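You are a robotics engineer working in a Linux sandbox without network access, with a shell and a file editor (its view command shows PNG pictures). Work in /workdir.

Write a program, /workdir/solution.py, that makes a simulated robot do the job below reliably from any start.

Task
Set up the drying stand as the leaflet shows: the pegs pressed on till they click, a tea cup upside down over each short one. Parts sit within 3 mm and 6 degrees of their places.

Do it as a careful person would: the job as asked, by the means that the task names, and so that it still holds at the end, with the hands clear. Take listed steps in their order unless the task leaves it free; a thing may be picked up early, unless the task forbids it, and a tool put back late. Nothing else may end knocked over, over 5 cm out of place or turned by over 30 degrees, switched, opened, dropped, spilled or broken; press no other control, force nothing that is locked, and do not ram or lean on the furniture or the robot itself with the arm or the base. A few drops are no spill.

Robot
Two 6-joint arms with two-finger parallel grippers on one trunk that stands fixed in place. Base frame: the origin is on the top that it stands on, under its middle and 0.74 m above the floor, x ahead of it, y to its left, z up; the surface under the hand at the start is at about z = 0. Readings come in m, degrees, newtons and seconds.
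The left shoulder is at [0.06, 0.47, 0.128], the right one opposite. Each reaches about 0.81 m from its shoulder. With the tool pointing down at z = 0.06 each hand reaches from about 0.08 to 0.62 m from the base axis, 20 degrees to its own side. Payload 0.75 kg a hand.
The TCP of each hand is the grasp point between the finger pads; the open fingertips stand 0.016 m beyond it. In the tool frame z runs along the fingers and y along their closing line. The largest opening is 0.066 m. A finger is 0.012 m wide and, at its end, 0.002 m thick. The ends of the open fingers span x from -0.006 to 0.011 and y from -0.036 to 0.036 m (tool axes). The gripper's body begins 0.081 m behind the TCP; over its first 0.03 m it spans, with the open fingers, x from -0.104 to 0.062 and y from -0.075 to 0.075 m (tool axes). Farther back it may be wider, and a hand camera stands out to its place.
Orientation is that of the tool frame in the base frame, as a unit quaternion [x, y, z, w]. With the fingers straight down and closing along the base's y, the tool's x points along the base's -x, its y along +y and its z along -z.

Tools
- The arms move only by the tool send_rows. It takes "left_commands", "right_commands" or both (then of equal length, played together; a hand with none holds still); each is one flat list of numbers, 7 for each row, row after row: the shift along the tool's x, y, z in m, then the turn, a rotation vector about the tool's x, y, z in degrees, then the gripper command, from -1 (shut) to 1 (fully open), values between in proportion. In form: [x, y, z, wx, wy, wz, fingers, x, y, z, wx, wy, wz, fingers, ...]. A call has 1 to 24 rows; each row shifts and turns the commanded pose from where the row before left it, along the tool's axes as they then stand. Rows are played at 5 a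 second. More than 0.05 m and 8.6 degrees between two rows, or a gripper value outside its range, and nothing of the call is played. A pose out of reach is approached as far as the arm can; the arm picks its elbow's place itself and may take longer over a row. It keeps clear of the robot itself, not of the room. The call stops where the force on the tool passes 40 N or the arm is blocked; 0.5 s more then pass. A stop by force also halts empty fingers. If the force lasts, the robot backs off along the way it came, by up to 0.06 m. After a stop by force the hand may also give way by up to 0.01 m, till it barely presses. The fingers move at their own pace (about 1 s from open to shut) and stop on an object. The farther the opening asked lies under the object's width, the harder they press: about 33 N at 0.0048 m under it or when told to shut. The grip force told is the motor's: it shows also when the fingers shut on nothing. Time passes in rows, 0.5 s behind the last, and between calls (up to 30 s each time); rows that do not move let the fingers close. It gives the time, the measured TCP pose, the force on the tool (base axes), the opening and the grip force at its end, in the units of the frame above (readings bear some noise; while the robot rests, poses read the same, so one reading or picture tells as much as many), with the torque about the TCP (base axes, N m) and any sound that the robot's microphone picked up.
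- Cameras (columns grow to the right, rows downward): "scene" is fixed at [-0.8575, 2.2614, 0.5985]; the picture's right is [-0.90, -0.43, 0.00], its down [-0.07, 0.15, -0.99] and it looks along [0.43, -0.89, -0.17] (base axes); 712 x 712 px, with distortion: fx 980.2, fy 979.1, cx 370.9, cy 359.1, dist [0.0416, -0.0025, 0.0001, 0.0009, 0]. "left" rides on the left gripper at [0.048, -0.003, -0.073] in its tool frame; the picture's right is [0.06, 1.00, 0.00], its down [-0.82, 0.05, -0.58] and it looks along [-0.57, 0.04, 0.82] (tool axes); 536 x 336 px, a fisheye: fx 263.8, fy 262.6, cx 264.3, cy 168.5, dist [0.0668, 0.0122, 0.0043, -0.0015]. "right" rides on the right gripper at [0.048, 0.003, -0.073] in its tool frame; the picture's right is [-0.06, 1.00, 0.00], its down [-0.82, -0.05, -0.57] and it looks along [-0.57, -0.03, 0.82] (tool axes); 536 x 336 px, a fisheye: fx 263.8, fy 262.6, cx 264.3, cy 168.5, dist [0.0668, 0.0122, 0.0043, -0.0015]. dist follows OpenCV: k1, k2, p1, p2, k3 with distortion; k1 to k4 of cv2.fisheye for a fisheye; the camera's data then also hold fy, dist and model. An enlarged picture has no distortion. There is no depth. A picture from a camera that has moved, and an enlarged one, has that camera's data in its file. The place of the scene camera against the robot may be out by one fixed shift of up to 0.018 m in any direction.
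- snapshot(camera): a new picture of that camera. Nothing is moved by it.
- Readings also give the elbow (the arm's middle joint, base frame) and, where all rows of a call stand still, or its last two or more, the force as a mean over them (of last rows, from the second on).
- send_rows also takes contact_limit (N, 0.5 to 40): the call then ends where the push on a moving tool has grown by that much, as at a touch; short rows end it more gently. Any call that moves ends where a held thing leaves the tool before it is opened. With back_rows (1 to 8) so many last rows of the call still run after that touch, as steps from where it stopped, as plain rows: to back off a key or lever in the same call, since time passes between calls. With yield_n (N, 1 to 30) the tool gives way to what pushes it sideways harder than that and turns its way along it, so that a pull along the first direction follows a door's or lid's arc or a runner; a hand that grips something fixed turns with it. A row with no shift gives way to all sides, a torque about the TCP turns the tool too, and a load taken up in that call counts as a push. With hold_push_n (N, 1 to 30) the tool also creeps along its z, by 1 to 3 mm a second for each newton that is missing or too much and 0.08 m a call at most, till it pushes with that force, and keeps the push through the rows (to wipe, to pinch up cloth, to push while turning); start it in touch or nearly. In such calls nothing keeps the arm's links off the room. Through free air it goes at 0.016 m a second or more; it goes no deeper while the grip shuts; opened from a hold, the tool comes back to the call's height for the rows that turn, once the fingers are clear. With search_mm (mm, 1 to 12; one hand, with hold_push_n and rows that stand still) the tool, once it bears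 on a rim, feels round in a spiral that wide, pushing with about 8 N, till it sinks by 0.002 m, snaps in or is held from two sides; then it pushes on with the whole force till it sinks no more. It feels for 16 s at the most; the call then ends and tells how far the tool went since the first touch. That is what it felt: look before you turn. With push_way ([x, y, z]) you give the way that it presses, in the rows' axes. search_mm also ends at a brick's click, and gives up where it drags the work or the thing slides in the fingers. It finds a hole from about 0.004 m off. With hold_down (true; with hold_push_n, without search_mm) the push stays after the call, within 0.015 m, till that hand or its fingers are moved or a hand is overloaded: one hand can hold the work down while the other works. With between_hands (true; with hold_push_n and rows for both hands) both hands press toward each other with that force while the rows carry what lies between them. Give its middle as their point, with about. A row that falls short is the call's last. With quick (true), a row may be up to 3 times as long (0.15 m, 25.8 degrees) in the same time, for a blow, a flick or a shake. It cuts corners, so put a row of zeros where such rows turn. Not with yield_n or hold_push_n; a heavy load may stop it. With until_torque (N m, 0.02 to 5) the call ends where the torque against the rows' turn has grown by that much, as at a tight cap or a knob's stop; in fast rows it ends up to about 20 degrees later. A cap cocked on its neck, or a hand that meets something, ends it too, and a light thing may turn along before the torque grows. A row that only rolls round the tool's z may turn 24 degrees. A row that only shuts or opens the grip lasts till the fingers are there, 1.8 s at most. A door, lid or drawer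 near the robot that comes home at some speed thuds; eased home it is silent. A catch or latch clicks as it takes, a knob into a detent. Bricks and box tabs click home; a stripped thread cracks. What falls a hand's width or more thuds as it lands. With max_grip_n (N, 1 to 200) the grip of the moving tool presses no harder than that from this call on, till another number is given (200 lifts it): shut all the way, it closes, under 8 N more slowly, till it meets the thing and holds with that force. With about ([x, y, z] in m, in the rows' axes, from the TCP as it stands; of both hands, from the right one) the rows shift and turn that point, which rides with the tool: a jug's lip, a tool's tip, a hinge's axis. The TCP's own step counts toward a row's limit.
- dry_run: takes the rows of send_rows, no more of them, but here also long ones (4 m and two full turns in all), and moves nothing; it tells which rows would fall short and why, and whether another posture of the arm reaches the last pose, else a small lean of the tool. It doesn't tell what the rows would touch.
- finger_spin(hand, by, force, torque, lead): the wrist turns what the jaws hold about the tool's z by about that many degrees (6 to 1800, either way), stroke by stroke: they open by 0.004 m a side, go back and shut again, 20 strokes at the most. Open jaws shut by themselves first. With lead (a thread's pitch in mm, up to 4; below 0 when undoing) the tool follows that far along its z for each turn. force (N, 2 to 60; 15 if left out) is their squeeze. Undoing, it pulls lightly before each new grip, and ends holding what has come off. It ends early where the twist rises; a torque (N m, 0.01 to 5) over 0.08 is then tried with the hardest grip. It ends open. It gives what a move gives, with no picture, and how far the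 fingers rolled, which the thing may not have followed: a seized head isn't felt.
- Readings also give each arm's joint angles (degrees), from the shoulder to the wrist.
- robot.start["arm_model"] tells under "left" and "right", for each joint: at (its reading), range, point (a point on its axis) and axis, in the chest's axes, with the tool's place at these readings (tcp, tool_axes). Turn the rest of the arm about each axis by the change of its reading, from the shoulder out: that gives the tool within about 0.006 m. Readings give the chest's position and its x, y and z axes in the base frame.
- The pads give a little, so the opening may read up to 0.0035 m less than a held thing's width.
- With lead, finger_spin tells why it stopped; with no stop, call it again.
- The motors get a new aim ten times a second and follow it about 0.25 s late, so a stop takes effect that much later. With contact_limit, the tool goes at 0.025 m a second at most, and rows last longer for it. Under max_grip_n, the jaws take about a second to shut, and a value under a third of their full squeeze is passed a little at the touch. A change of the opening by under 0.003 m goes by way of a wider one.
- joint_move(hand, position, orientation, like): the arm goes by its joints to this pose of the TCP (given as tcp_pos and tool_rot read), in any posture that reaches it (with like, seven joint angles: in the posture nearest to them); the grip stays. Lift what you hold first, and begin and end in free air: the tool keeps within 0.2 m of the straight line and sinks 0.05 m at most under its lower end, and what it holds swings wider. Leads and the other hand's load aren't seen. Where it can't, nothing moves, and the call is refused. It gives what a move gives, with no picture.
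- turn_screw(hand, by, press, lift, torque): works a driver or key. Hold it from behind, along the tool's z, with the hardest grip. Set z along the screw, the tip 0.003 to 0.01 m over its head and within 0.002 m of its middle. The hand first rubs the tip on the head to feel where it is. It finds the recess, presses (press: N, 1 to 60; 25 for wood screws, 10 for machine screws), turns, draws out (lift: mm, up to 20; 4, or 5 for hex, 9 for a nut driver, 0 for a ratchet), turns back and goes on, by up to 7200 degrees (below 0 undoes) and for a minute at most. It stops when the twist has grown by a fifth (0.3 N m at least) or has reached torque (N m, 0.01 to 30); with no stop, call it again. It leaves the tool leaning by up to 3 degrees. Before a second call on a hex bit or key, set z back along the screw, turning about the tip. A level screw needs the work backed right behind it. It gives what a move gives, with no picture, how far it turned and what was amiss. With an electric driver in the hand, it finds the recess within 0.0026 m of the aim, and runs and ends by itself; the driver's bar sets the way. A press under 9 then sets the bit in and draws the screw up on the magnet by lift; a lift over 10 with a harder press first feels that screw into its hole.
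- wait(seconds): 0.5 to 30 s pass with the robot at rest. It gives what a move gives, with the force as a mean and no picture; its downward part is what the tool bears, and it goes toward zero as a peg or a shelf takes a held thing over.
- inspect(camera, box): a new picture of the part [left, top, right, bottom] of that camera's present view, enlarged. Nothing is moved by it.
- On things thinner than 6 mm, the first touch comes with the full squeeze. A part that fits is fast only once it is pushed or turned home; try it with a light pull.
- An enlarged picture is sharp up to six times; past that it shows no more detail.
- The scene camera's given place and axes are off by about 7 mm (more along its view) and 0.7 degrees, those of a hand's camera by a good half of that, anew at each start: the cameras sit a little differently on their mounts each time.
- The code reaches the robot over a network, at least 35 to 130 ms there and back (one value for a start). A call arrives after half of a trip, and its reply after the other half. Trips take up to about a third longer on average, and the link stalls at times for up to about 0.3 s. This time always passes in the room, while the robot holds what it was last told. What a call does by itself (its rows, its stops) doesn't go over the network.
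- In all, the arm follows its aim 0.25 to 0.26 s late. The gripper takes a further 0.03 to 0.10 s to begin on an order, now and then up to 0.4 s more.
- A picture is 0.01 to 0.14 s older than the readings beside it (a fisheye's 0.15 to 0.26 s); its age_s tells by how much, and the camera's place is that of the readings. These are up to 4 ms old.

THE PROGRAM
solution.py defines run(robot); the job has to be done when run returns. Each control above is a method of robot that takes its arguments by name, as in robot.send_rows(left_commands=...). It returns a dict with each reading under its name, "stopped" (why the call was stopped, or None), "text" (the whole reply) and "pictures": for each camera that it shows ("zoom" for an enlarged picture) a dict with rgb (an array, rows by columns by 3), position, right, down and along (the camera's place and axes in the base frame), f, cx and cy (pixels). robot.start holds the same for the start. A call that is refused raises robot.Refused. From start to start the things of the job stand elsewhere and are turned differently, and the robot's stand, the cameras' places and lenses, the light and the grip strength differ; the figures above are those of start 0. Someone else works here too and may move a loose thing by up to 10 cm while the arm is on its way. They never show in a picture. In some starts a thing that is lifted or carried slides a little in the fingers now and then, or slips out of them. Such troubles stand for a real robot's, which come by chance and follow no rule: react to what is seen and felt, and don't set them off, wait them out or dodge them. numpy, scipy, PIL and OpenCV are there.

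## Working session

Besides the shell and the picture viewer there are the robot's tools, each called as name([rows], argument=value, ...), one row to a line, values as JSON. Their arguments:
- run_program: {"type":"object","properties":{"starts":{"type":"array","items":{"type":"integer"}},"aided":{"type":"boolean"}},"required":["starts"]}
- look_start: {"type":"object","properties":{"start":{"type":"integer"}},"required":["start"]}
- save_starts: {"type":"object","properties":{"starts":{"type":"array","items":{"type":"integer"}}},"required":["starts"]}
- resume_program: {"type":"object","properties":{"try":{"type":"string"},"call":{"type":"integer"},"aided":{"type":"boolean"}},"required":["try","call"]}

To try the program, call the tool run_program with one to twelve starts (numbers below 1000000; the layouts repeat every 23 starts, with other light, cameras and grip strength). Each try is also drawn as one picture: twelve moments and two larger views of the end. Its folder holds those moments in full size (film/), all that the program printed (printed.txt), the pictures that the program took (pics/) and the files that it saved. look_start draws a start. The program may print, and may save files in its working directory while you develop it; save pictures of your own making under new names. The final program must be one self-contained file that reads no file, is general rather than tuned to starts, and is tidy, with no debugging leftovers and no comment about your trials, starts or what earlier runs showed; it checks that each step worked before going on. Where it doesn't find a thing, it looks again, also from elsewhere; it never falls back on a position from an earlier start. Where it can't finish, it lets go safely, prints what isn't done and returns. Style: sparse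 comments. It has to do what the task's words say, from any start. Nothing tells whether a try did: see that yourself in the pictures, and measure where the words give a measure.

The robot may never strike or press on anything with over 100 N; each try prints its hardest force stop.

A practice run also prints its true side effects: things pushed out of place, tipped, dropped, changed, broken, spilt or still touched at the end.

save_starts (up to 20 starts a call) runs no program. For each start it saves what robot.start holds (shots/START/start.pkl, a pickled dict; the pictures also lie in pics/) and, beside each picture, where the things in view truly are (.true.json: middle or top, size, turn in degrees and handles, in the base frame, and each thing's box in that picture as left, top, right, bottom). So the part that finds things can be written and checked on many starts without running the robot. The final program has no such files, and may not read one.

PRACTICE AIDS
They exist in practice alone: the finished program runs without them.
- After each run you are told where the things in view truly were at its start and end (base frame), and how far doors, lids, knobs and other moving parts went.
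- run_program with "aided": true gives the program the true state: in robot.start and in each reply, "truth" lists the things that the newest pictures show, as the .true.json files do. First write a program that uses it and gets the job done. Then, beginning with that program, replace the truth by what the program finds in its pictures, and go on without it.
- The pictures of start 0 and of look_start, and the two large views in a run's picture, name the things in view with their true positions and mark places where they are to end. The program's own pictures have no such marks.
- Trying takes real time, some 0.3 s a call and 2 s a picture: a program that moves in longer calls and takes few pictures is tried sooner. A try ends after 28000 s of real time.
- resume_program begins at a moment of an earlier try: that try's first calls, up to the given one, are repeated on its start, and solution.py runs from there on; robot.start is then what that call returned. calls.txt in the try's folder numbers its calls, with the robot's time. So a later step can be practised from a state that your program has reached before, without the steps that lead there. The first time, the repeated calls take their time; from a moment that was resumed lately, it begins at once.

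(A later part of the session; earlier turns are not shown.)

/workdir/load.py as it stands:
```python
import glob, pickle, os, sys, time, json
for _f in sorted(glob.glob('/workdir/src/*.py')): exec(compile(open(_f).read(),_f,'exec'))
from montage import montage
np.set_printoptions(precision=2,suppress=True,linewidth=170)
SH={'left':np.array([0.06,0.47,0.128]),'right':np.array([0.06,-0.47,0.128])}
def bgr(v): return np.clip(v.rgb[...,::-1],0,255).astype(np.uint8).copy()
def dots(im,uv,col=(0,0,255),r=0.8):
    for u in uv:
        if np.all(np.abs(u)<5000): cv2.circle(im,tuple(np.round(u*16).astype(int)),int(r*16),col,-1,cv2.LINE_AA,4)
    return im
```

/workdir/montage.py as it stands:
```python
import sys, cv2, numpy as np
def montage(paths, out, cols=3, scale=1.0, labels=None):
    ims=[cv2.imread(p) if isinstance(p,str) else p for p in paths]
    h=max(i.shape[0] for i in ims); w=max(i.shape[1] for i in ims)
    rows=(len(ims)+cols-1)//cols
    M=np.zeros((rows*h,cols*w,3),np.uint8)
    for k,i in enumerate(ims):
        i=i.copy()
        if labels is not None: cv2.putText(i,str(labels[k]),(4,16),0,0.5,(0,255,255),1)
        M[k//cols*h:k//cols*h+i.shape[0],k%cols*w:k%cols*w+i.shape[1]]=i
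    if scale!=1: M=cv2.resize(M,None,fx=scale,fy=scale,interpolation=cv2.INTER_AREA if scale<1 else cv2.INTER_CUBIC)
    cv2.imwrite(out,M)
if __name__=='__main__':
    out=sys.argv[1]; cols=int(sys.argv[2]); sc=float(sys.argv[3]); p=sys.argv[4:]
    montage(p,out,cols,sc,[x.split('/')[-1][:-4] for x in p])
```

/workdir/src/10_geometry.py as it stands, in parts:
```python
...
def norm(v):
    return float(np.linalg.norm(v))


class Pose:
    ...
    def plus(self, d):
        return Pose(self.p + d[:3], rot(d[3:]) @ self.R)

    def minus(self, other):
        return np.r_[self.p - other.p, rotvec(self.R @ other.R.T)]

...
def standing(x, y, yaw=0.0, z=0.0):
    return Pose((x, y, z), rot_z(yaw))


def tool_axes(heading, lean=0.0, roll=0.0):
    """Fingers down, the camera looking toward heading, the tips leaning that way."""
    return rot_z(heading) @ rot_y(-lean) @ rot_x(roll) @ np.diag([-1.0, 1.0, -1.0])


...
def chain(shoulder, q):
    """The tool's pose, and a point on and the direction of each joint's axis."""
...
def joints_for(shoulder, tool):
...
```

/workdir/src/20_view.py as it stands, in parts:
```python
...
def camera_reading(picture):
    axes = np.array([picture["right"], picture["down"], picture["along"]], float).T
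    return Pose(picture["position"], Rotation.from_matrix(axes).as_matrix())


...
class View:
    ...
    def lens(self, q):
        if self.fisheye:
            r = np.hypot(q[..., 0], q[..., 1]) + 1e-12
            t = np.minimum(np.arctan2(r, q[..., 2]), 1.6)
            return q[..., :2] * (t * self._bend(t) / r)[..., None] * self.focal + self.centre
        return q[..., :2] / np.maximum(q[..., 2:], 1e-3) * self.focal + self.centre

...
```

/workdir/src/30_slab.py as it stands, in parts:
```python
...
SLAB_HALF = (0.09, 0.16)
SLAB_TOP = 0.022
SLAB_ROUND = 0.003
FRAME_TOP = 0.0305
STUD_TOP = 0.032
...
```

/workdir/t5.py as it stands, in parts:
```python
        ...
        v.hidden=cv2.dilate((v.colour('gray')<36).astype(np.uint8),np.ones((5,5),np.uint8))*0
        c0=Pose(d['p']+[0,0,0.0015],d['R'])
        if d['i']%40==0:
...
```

```bash
cd /workdir; cat > t6.py <<'E'
exec(open('load.py').read())
D=pickle.load(open('tmp/poses2.pkl','rb'))
class L(View):
    def __init__(s,l): s.focal,s.centre,s.k=l; s.fisheye=True
# params: hoop frames dx,dy, holder frame dx,dy, frame dz, edge grow x, y
A=np.zeros((8,8)); b=np.zeros(8)
for d in D:
    P,at,n=d['marks']; v=L(d['lens']); c=d['cam']
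    rim=P[:,2]>0.03; hol=rim&(P[:,1]<0); hp=rim&~hol
    def f(c,g):
        Q=P.copy(); Q[hp,:2]+=g[:2]; Q[hol,:2]+=g[2:4]; Q[rim,2]+=g[4]; Q[hp,1]+=g[7]*(Q[hp,1]-0.074)/0.036
        ex=~rim&(abs(P[:,0])>0.085); ey=~rim&~ex
        Q[ex,0]+=np.sign(Q[ex,0])*g[5]; Q[ey,1]+=np.sign(Q[ey,1])*g[6]
        return ((v.lens(c.inv()(Q))-at)*n).sum(1)
    z=np.zeros(8); r=f(c,z); w=1/np.sqrt(1+(r/0.4)**2)
    J=np.array([f(c.plus(e),z)-r for e in np.eye(6)*1e-6]).T/1e-6*w[:,None]; K=np.array([f(c,e)-r for e in np.eye(8)*1e-6]).T/1e-6*w[:,None]
    K=K-J@np.linalg.lstsq(J,K,rcond=None)[0]; A+=K.T@K; b+=K.T@(r*w)
A[7,7]*=1e4
print('geom',-np.linalg.solve(A,b)*1e3)
# studs
g=np.arange(-8,8.01,0.25); rows=[];ims=[]
for k in range(5):
    X=[];Y=[];acc=[]
    for d in D:
        p=d['pats'][k]
        if p is None or p.min()<30 or np.linalg.norm(d['cam'].p)>0.33: continue
        q=p-np.median(p)
        if q.max()<30: continue
        w=np.clip(q-0.5*q.max(),0,None); c=np.array([w.sum(1)@g,w.sum(0)@g])/w.sum()
        s=np.array([*(STUDS+[TALL_STUD])[k],STUD_TOP]); ray=s-d['cam'].p
        X+=[[1,0,ray[0]/-ray[2]],[0,1,ray[1]/-ray[2]]]; Y+=list(c); acc.append(p/np.median(p))
    x=np.linalg.lstsq(np.array(X),np.array(Y),rcond=None)[0]; print(k,len(acc),x,np.std(np.array(X)@x-Y))
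E
python3 t6.py
cat > t7.py <<'E'
exec(open('load.py').read())
D=pickle.load(open('tmp/poses2.pkl','rb'))
MO={'left':Pose([0.04769,-0.00333,-0.07374],rot(np.radians([-28.039,-26.5,83.698]))),'right':Pose([0.04785,0.00287,-0.07302],rot(np.radians([-26.84,-28.573,90.281])))}
def grav(tool,pts,ax):
    coms=[((pts[1]+pts[2])/2,0.8,1),(pts[2]*0.5+pts[4]*0.5,0.75,2),(tool([-0.015,0,-0.12]),0.8,5)]
    t=np.zeros(6)
    for c,m,k in coms:
        for j in range(k+1): t[j]+=ax[j]@np.cross(c-pts[j],[0,0,-9.81*m])
    return t
def skew(a,p): return np.r_[np.cross(a,p),a]
def basis(h,q,x,kinds):
    tool,pts,ax=chain(SH[h],q+x[:6]); cam=tool*MO[h].plus(x[6:12]); c=cam.p
    J=np.array([skew(a,c-p) for a,p in zip(ax,pts)]); B=[];S=[]
    if 'grav' in kinds: B+=list(J*grav(tool,pts,ax)[:,None]); S+=list(np.array([1,.1,.1,.5,.5,1])*DEG)
    if 'sign' in kinds: B+=list(J*np.tanh(grav(tool,pts,ax)/0.03)[:,None]); S+=[0.1*DEG]*6
    if 'sin' in kinds: B+=list(J*np.sin(q)[:,None])+list(J*np.cos(q)[:,None]); S+=[0.3*DEG]*12
    if 'sin2' in kinds: B+=list(J*np.sin(2*q)[:,None])+list(J*np.cos(2*q)[:,None]); S+=[0.2*DEG]*12
    if 'len' in kinds:
        for v in (pts[2]-pts[1],pts[3]-pts[2]): B.append(np.r_[v/norm(v),0,0,0]); S.append(1e-3)
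    if 'base' in kinds:
        B+=[np.r_[0,0,1,0,0,0],skew(np.array([1.,0,0]),c-pts[0]),skew(np.array([0,1.,0]),c-pts[0])]; S+=[1e-3,0.2*DEG,0.2*DEG]
    return cam,J,tool,np.array(B).reshape(-1,6),np.array(S)
FLOOR=np.diag(np.square([.2e-3]*3+[.04*DEG]*3))
for kinds in ((),('grav',),('sign',),('sin',),('sin2',),('len',),('base',),('grav','sign','sin','sin2','len','base')):
  print(kinds)
  for st,c0 in ((1,[0.387,-0.123,0.017]),(7,[0.4,-0.179,0.03])):
    for h in HANDS:
        E=[d for d in D if d['st']==st and d['h']==h]
        for d in E: d['q']=joints_for(SH[h],d['read']*MO[h].inv())
        ne=len(basis(h,E[0]['q'],np.zeros(12),kinds)[4]); x=np.zeros(15+ne)
        for it in range(4):
            A=0;b=0;R=[];chi=[]
            for d in E:
                cam,J,tool,B,S=basis(h,d['q'],x,kinds); cam=cam.plus(x[15:]@B)
                slab=standing(*(c0+x[12:15])); obs=slab*d['cam']; r=obs.minus(cam)
                M=np.zeros((6,6)); M[:3,:3]=M[3:,3:]=tool.R; T=np.zeros((6,6)); T[:3,:3]=T[3:,3:]=slab.R
                K=np.c_[J.T,M,-np.eye(6)[:,:2],-skew(UP,obs.p-slab.p),B.T]
                W=np.linalg.inv(T@np.linalg.inv(d['info'])@T.T+FLOOR); chi.append(r@W@r); W=W/(1+chi[-1]/30 if it else 1)
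                A=A+K.T@W@K; b=b+K.T@W@r
                pt=tool([0,0,0.05]); R.append(np.r_[r[:3]+np.cross(r[3:],slab([0,0,.03])-cam.p),r[3:]])
            P=np.diag(1/np.square(np.r_[[3*DEG]*6,[3e-3]*3,[.4*DEG]*3,1e-3,1e-3,1,S])); x+=np.linalg.solve(A+P,b-P@x)
        R=np.array(R); print('  ',st,h,'chi',np.median(chi).round(1),'res',R[:,:3].std(0)*1e3,np.degrees(R[:,3:].std(0)), np.degrees(x[:6]) if not kinds else '',x[6:9]*1e3 if not kinds else '',(x[15:]/S) if 0<len(S)<7 else '')
E
python3 t7.py
```

```text
geom [-0.16  0.36 -0.17  0.37  1.16 -0.01  0.05  0.  ]
0 78 [-1.32  1.45  1.  ] 1.541426648665062
1 83 [-0.99  0.7   1.39] 0.9605595307279774
2 86 [-0.95  0.72  1.49] 0.7840412395249274
3 47 [-0.5   0.91  1.42] 1.1669502298640981
4 35 [-0.8   0.75  0.68] 0.5776728648489654
()
   1 left chi 13.3 res [0.79 0.68 1.  ] [0.1  0.21 0.09] [ 1.   -0.19 -0.4  -1.3   2.47 -2.52] [-0.84  2.89 -1.34] 
   1 right chi 6.6 res [0.44 0.59 0.46] [0.11 0.17 0.09] [ 0.94 -0.24 -0.21 -0.38 -2.06 -0.44] [0.51 3.74 4.6 ] 
   7 left chi 12.2 res [0.52 0.66 0.79] [0.12 0.27 0.06] [-1.17  0.27 -0.47  2.95 -0.35 -0.71] [-0.67  1.96 -2.65] 
   7 right chi 26.3 res [0.49 0.66 0.82] [0.19 0.24 0.08] [-1.93 -0.35  0.18  3.86  1.19 -2.63] [ 5.53  1.35 -2.35] 
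('grav',)
   1 left chi 13.4 res [0.8  0.68 0.98] [0.11 0.21 0.09]   [ 0.   -0.06  1.21 -0.27 -0.51 -0.41]
   1 right chi 6.3 res [0.44 0.56 0.47] [0.1  0.17 0.09]   [ 0.    0.1  -0.18  0.52  0.04 -1.15]
   7 left chi 12.3 res [0.51 0.68 0.78] [0.12 0.27 0.06]   [0.   0.07 0.93 0.04 0.04 0.38]
   7 right chi 26.0 res [0.5  0.67 0.79] [0.19 0.23 0.08]   [ 0.   -0.1  -0.22 -1.27  0.6   0.38]
('sign',)
   1 left chi 14.0 res [0.8  0.68 0.99] [0.1  0.21 0.09]   [ 0.   -0.   -0.   -0.22  0.29 -0.27]
   1 right chi 5.9 res [0.44 0.58 0.46] [0.11 0.17 0.09]   [ 0.   -0.   -0.    0.26  0.13 -0.45]
   7 left chi 12.3 res [0.52 0.67 0.78] [0.12 0.26 0.06]   [ 0.    0.   -0.01 -0.21 -0.05  0.13]
   7 right chi 25.0 res [0.51 0.65 0.81] [0.17 0.23 0.08]   [ 0.   -0.    0.   -0.98  0.41  0.24]
('sin',)
   1 left chi 12.1 res [0.83 0.62 0.96] [0.11 0.2  0.09]   
   1 right chi 5.9 res [0.43 0.55 0.44] [0.1  0.17 0.09]   
   7 left chi 11.4 res [0.5  0.64 0.79] [0.12 0.26 0.07]   
   7 right chi 23.8 res [0.53 0.65 0.73] [0.18 0.23 0.08]   
('sin2',)
   1 left chi 11.9 res [0.83 0.62 0.96] [0.11 0.2  0.09]   
   1 right chi 5.9 res [0.43 0.55 0.43] [0.1  0.17 0.09]   
   7 left chi 11.4 res [0.49 0.63 0.79] [0.12 0.25 0.06]   
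   7 right chi 23.7 res [0.53 0.66 0.7 ] [0.18 0.23 0.08]   
('len',)
   1 left chi 12.7 res [0.82 0.64 0.98] [0.1  0.21 0.09]   [0.18 1.46]
   1 right chi 7.0 res [0.44 0.59 0.46] [0.11 0.17 0.09]   [-0.43 -0.36]
   7 left chi 11.6 res [0.51 0.65 0.8 ] [0.12 0.26 0.06]   [0.92 0.17]
   7 right chi 24.2 res [0.48 0.66 0.79] [0.19 0.24 0.08]   [ 0.91 -0.08]
('base',)
   1 left chi 11.0 res [0.77 0.62 0.98] [0.11 0.2  0.08]   [-0.86 -1.46  0.3 ]
   1 right chi 6.3 res [0.44 0.59 0.43] [0.1  0.16 0.09]   [-0.21 -0.93 -0.19]
   7 left chi 9.7 res [0.49 0.69 0.56] [0.1  0.26 0.06]   [-1.59 -0.27 -2.27]
   7 right chi 9.2 res [0.42 0.39 0.46] [0.11 0.19 0.07]   [-0.23  1.41 -5.09]
('grav', 'sign', 'sin', 'sin2', 'len', 'base')
   1 left chi 10.1 res [0.78 0.59 0.96] [0.1  0.19 0.08]   
   1 right chi 5.2 res [0.42 0.52 0.41] [0.09 0.16 0.09]   
   7 left chi 8.7 res [0.5  0.62 0.55] [0.09 0.24 0.06]   
   7 right chi 9.1 res [0.38 0.41 0.4 ] [0.11 0.19 0.07]   
```

```bash
cd /workdir; sed -i 's/^SLAB_TOP = 0.022/SLAB_TOP = 0.02/; s/^FRAME_TOP = 0.0305/FRAME_TOP = 0.0297/' src/30_slab.py; sed -i 's/+\[0,0,0.0015\]/+[0,0,0.001]/; s/if d\[.i.\]%40==0/if False/; s/tag=d\[.tag.\],/tag=d["tag"],cmd=d["cmd"],/' t5.py; python3 t5.py; python3 - <<'E'
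s=open('/workdir/t7.py').read()
s=s.replace("def basis(h,q,x,kinds):","def basis(h,q,x,kinds,d=None):").replace("basis(h,d['q'],x,kinds)","basis(h,d['q'],x,kinds,d)").replace("np.zeros(12),kinds)","np.zeros(12),kinds,E[0])")
s=s.replace("S+=[1e-3,0.2*DEG,0.2*DEG]","""S+=[2e-3,0.6*DEG,0.6*DEG]
    if 'axes' in kinds:
        for j in (1,2,3,4,5):
            u=np.cross(ax[j],ax[j-1] if j!=2 else pts[2]-pts[1]); u/=norm(u); w=np.cross(ax[j],u)
            B+=[skew(u,c-pts[j]),np.r_[u,0,0,0],np.r_[ax[j],0,0,0]]; S+=[0.3*DEG,1e-3,1e-3]
            if j==2: B.append(skew(w,c-pts[j])); S.append(.3*DEG)
    if 'lag' in kinds:
        s=joints_for(SH[h],Pose(*d['cmd']))-q; s=s-d['sm']; B+=list(J*np.tanh(s/(0.2*DEG))[:,None]); S+=[0.1*DEG]*6
    if 'lens' in kinds:
        v=standing(0.39,-0.15).p-c; B.append(np.r_[v,0,0,0]); S.append(0.005)""")
s=s.replace("        ne=len","        sm=np.mean([joints_for(SH[h],Pose(*d['cmd']))-d['q'] for d in E],0)\n        for d in E: d['sm']=sm\n        ne=len")
s=s.replace("for kinds in ((),('grav',),('sign',),('sin',),('sin2',),('len',),('base',),('grav','sign','sin','sin2','len','base')):","for kinds in (('base',),('base','axes','len'),('base','lag'),('base','lens')):")
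s=s.replace("if 0<len(S)<7","if 0<len(S)<10").replace("R=np.array(R); print","R=np.array(R); tg=np.array([d['tag']=='piccal' for d in E]); print(np.median(abs(R[tg,:3]),0)*1.5e3,np.median(abs(R[~tg,:3]),0)*1.5e3,end=''); print")
open('/workdir/t7.py','w').write(s)
E
python3 t7.py
```

```text
9.837332248687744 [135.  189.3 214.5 257. ]
10.370897054672241 [135.  176.  208.  251.2]
('base',)
[0.32 0.35 0.48] [0.65 0.56 0.7 ]   1 left chi 6.7 res [0.77 0.51 0.9 ] [0.09 0.15 0.09]   [ 0.18 -0.23  0.75]
[0.12 0.28 0.31] [0.35 0.43 0.24]   1 right chi 3.4 res [0.43 0.51 0.38] [0.07 0.1  0.08]   [ 0.32 -0.3   0.62]
[0.29 0.47 0.45] [0.33 0.5  0.47]   7 left chi 4.1 res [0.4  0.49 0.43] [0.06 0.15 0.06]   [-0.21 -0.   -0.07]
[0.2  0.23 0.34] [0.58 0.33 0.5 ]   7 right chi 5.5 res [0.37 0.37 0.36] [0.08 0.12 0.06]   [ 0.25  0.48 -1.08]
('base', 'axes', 'len')
[0.24 0.36 0.45] [0.66 0.57 0.76]   1 left chi 6.1 res [0.77 0.48 0.89] [0.09 0.14 0.08]   
[0.19 0.28 0.27] [0.35 0.29 0.27]   1 right chi 3.6 res [0.41 0.51 0.37] [0.07 0.1  0.08]   
[0.26 0.33 0.35] [0.32 0.56 0.41]   7 left chi 3.7 res [0.39 0.41 0.42] [0.06 0.14 0.05]   
[0.17 0.26 0.34] [0.37 0.42 0.48]   7 right chi 5.0 res [0.31 0.35 0.34] [0.07 0.11 0.06]   
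('base', 'lag')
[0.36 0.35 0.47] [0.6  0.53 0.65]   1 left chi 7.1 res [0.74 0.5  0.86] [0.09 0.15 0.08]   [ 0.21 -0.21  0.78 -0.1  -0.12 -0.24 -0.11 -0.33 -0.44]
[0.17 0.23 0.36] [0.33 0.39 0.27]   1 right chi 4.1 res [0.4  0.47 0.36] [0.07 0.1  0.08]   [ 0.34 -0.32  0.63 -0.15 -0.09 -0.24 -0.14 -0.1  -0.22]
[0.28 0.49 0.46] [0.39 0.49 0.52]   7 left chi 4.5 res [0.38 0.49 0.42] [0.06 0.15 0.06]   [-0.17 -0.   -0.07  0.   -0.03 -0.16 -0.03 -0.22 -0.04]
[0.21 0.26 0.24] [0.57 0.35 0.41]   7 right chi 5.5 res [0.35 0.36 0.35] [0.08 0.12 0.06]   [ 0.23  0.48 -1.07 -0.23 -0.15 -0.11 -0.12 -0.19 -0.25]
('base', 'lens')
[0.32 0.35 0.48] [0.65 0.56 0.69]   1 left chi 6.7 res [0.77 0.51 0.9 ] [0.09 0.15 0.09]   [ 0.18 -0.22  0.75 -0.02]
[0.14 0.34 0.35] [0.34 0.39 0.24]   1 right chi 3.4 res [0.41 0.51 0.37] [0.07 0.1  0.08]   [ 0.31 -0.29  0.62  0.34]
[0.3  0.4  0.42] [0.38 0.52 0.43]   7 left chi 4.5 res [0.4  0.46 0.43] [0.06 0.15 0.06]   [-0.2   0.05 -0.05 -0.3 ]
[0.21 0.24 0.33] [0.58 0.32 0.5 ]   7 right chi 5.4 res [0.37 0.36 0.37] [0.08 0.12 0.06]   [ 0.24  0.48 -1.08  0.15]
```

```bash
cd /workdir
cat > src/40_calibration.py <<'E'
# --------------------------------------------------------------- calibration

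ARM_SPREAD = np.r_[np.array([2, 1, 1, 3, 3, 3]) * DEG, [3 * MM] * 3, [0.4 * DEG] * 3,
                   1 * MM, 1 * MM, 1.5 * MM, 0.25 * DEG, 0.25 * DEG]
READING_NOISE = np.diag(np.square([0.25 * MM] * 3 + [0.06 * DEG] * 3))


class Kinematics:
    """One arm's true geometry: joint zeros, the camera's mount and the seat of its base."""

    def __init__(self, shoulder, mount):
        self.shoulder = shoulder
        self.given_mount = mount
        self.set(np.zeros(len(ARM_SPREAD)))

    def set(self, errors):
        self.errors = errors
        self.zeros = errors[:6]
        self.mount = self.given_mount.plus(errors[6:12])
        tip = rot((*errors[15:17], 0))
        self.base = Pose(self.shoulder + errors[12:15] - tip @ self.shoulder, tip)

    def tool(self, q):
        return self.base * chain(self.shoulder, q + self.zeros)[0]

    def camera(self, q):
        return self.tool(q) * self.mount

    def joints(self, tool):
        return joints_for(self.shoulder, self.base.inv() * tool) - self.zeros

    def joints_of(self, picture):
        return joints_for(self.shoulder, camera_reading(picture) * self.given_mount.inv())


class Calibration:
    """Fits both arms' errors and the slab's pose to the hand cameras' sightings of the slab."""

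    def __init__(self, kinematics):
        self.kinematics = kinematics
        self.sightings = []
        self.slab = None

    def add(self, hand, q, camera, info):
        if self.slab is None:
            rough = self.kinematics[hand].camera(q) * camera.inv()
            self.slab = standing(*rough.p[:2], rough.yaw)
        self.sightings.append((hand, q, camera, np.linalg.inv(np.linalg.inv(info + np.eye(6)) + READING_NOISE)))

    def _set(self, x):
        n = len(ARM_SPREAD)
        for i, hand in enumerate(HANDS):
            self.kinematics[hand].set(x[i * n:(i + 1) * n])
        self.slab = standing(*x[-3:])

    def _misfits(self, x):
        self._set(x)
        to_slab = self.slab.inv()
        return np.array([(to_slab * self.kinematics[hand].camera(q)).minus(camera)
                         for hand, q, camera, _ in self.sightings])

    def solve(self):
        """Returns each sighting's misfit as a chi-square."""
        x = np.r_[(*(self.kinematics[hand].errors for hand in HANDS), self.slab.p[:2], self.slab.yaw)]
        prior = np.diag(np.r_[np.tile(ARM_SPREAD, 2) ** -2, 0, 0, 0])
        weights = np.array([s[3] for s in self.sightings])
        for softness in (1e6, 1e4, 300, 30, 30):
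            r = self._misfits(x)
            jac = np.stack([self._misfits(x + d) - r for d in np.eye(len(x)) * 1e-6], -1) / 1e-6
            chi = np.einsum("ni,nij,nj->n", r, weights, r)
            weighted = np.einsum("nik,nij->nkj", jac, weights / (1 + chi / softness)[:, None, None])
            normal = np.einsum("nkj,njl->kl", weighted, jac) + prior
            x = x - np.linalg.solve(normal, np.einsum("nkj,nj->k", weighted, r) + prior @ x)
        r = self._misfits(x)
        return np.einsum("ni,nij,nj->n", r, weights, r)


E
cat >> load.py <<'E'
MO={'left':Pose([0.04769,-0.00333,-0.07374],rot(np.radians([-28.039,-26.5,83.698]))),'right':Pose([0.04785,0.00287,-0.07302],rot(np.radians([-26.84,-28.573,90.281])))}
E
cat > t8.py <<'E'
exec(open('load.py').read())
D=pickle.load(open('tmp/poses2.pkl','rb')); res={}
for st in (1,7):
    K={h:Kinematics(SH[h],MO[h]) for h in HANDS}; C=Calibration(K)
    E=[d for d in D if d['st']==st and d['tag']=='piccal']
    for d in E: d['q']=joints_for(SH[d['h']],d['read']*MO[d['h']].inv()); C.add(d['h'],d['q'],d['cam'],d['info'])
    t=time.time(); chi=C.solve(); print(st,np.percentile(chi,[50,90,100]),C.slab.p*1e3,C.slab.yaw/DEG,time.time()-t)
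    for h in HANDS: print(K[h].errors/np.r_[[DEG]*6,[MM]*3,[DEG]*3,[MM]*3,DEG,DEG])
    res[st]={h:K[h].errors for h in HANDS}|{'slab':(C.slab.p,C.slab.R)}
    rng=np.random.default_rng(0)
    for n in (5,8,12):
      o=[]
      for rep in range(4):
        K2={h:Kinematics(SH[h],MO[h]) for h in HANDS}; C2=Calibration(K2)
        for h in HANDS:
            F=[d for d in E if d['h']==h]
            for i in rng.choice(len(F),n,replace=False): C2.add(h,F[i]['q'],F[i]['cam'],F[i]['info'])
        C2.solve()
        for h,p in (('right',(0.4,-0.1,0.06)),('right',(0.3,-0.5,0.04)),('left',(0.4,0.2,0.06))):
            q=K[h].joints(Pose(p,tool_axes(0,0.2))); o.append((C2.slab.inv()*K2[h].tool(q)).minus(C.slab.inv()*K[h].tool(q))*([1e3]*3+[57]*3))
      print(n,np.sqrt((np.array(o).reshape(4,3,6)**2).mean(0)).round(1).tolist())
pickle.dump(res,open('tmp/cal.pkl','wb'))
L=pickle.load(open('runs/006_start7/log.pkl','rb')); F=[e for e in L if e['tag']=='picfinger']
ims=[]
for e in (F[5],F[6]):
    im=cv2.resize(np.clip(e['pics']['left']['rgb'][90:,:,::-1]**0.7*6,0,255).astype(np.uint8),None,fx=2.5,fy=2.5); ims.append(im); print(e['state']['left_grip_width'])
montage(ims,'tmp/a.png',1)
E
python3 t8.py
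```

```text
1 [ 2.93  9.18 36.14] [ 389.39 -118.59    0.  ] 1.5654814307333076 3.3816747665405273
[ 1.32 -0.1  -0.49 -1.25  2.48 -2.44 -1.42  2.78 -1.08  0.1  -0.49 -0.08  0.04  1.4   0.71 -0.1   0.41]
[ 1.08 -0.33 -0.26 -0.28 -2.02 -0.46  0.54  3.46  5.01 -0.   -0.24 -0.06 -0.04 -1.4   1.18 -0.19  0.35]
5 [[0.3, 0.4, 0.8, 0.1, 0.0, 0.1], [1.8, 1.0, 1.8, 0.2, 0.1, 0.1], [0.9, 0.8, 0.6, 0.1, 0.1, 0.1]]
8 [[0.3, 0.3, 0.6, 0.0, 0.0, 0.0], [0.3, 0.4, 0.8, 0.1, 0.1, 0.0], [0.4, 0.4, 0.1, 0.1, 0.1, 0.1]]
12 [[0.1, 0.1, 0.3, 0.0, 0.0, 0.0], [0.3, 0.2, 0.5, 0.1, 0.0, 0.0], [0.2, 0.3, 0.4, 0.1, 0.0, 0.0]]
7 [ 2.82  6.95 13.28] [ 397.03 -179.08    0.  ] 1.2072307156894493 3.887011766433716
[-1.3   0.43 -0.55  2.85 -0.29 -0.8  -1.09  2.15 -2.68  0.02 -0.31 -0.05 -0.05  0.54 -0.14  0.03 -0.09]
[-1.81  0.37  0.27  4.13  1.06 -2.51  4.81  0.8  -2.61 -0.23 -0.05 -0.05  0.05 -0.54  0.87  0.22 -0.53]
5 [[0.2, 0.3, 0.6, 0.0, 0.1, 0.0], [1.2, 0.6, 0.8, 0.2, 0.1, 0.0], [0.7, 0.5, 0.6, 0.0, 0.0, 0.0]]
8 [[0.1, 0.1, 0.1, 0.0, 0.1, 0.0], [0.7, 0.2, 0.3, 0.1, 0.0, 0.0], [1.1, 0.1, 0.4, 0.0, 0.1, 0.0]]
12 [[0.1, 0.1, 0.2, 0.0, 0.0, 0.0], [0.4, 0.3, 0.2, 0.1, 0.0, 0.0], [0.5, 0.2, 0.6, 0.0, 0.0, 0.0]]
0.0661
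0.04
```

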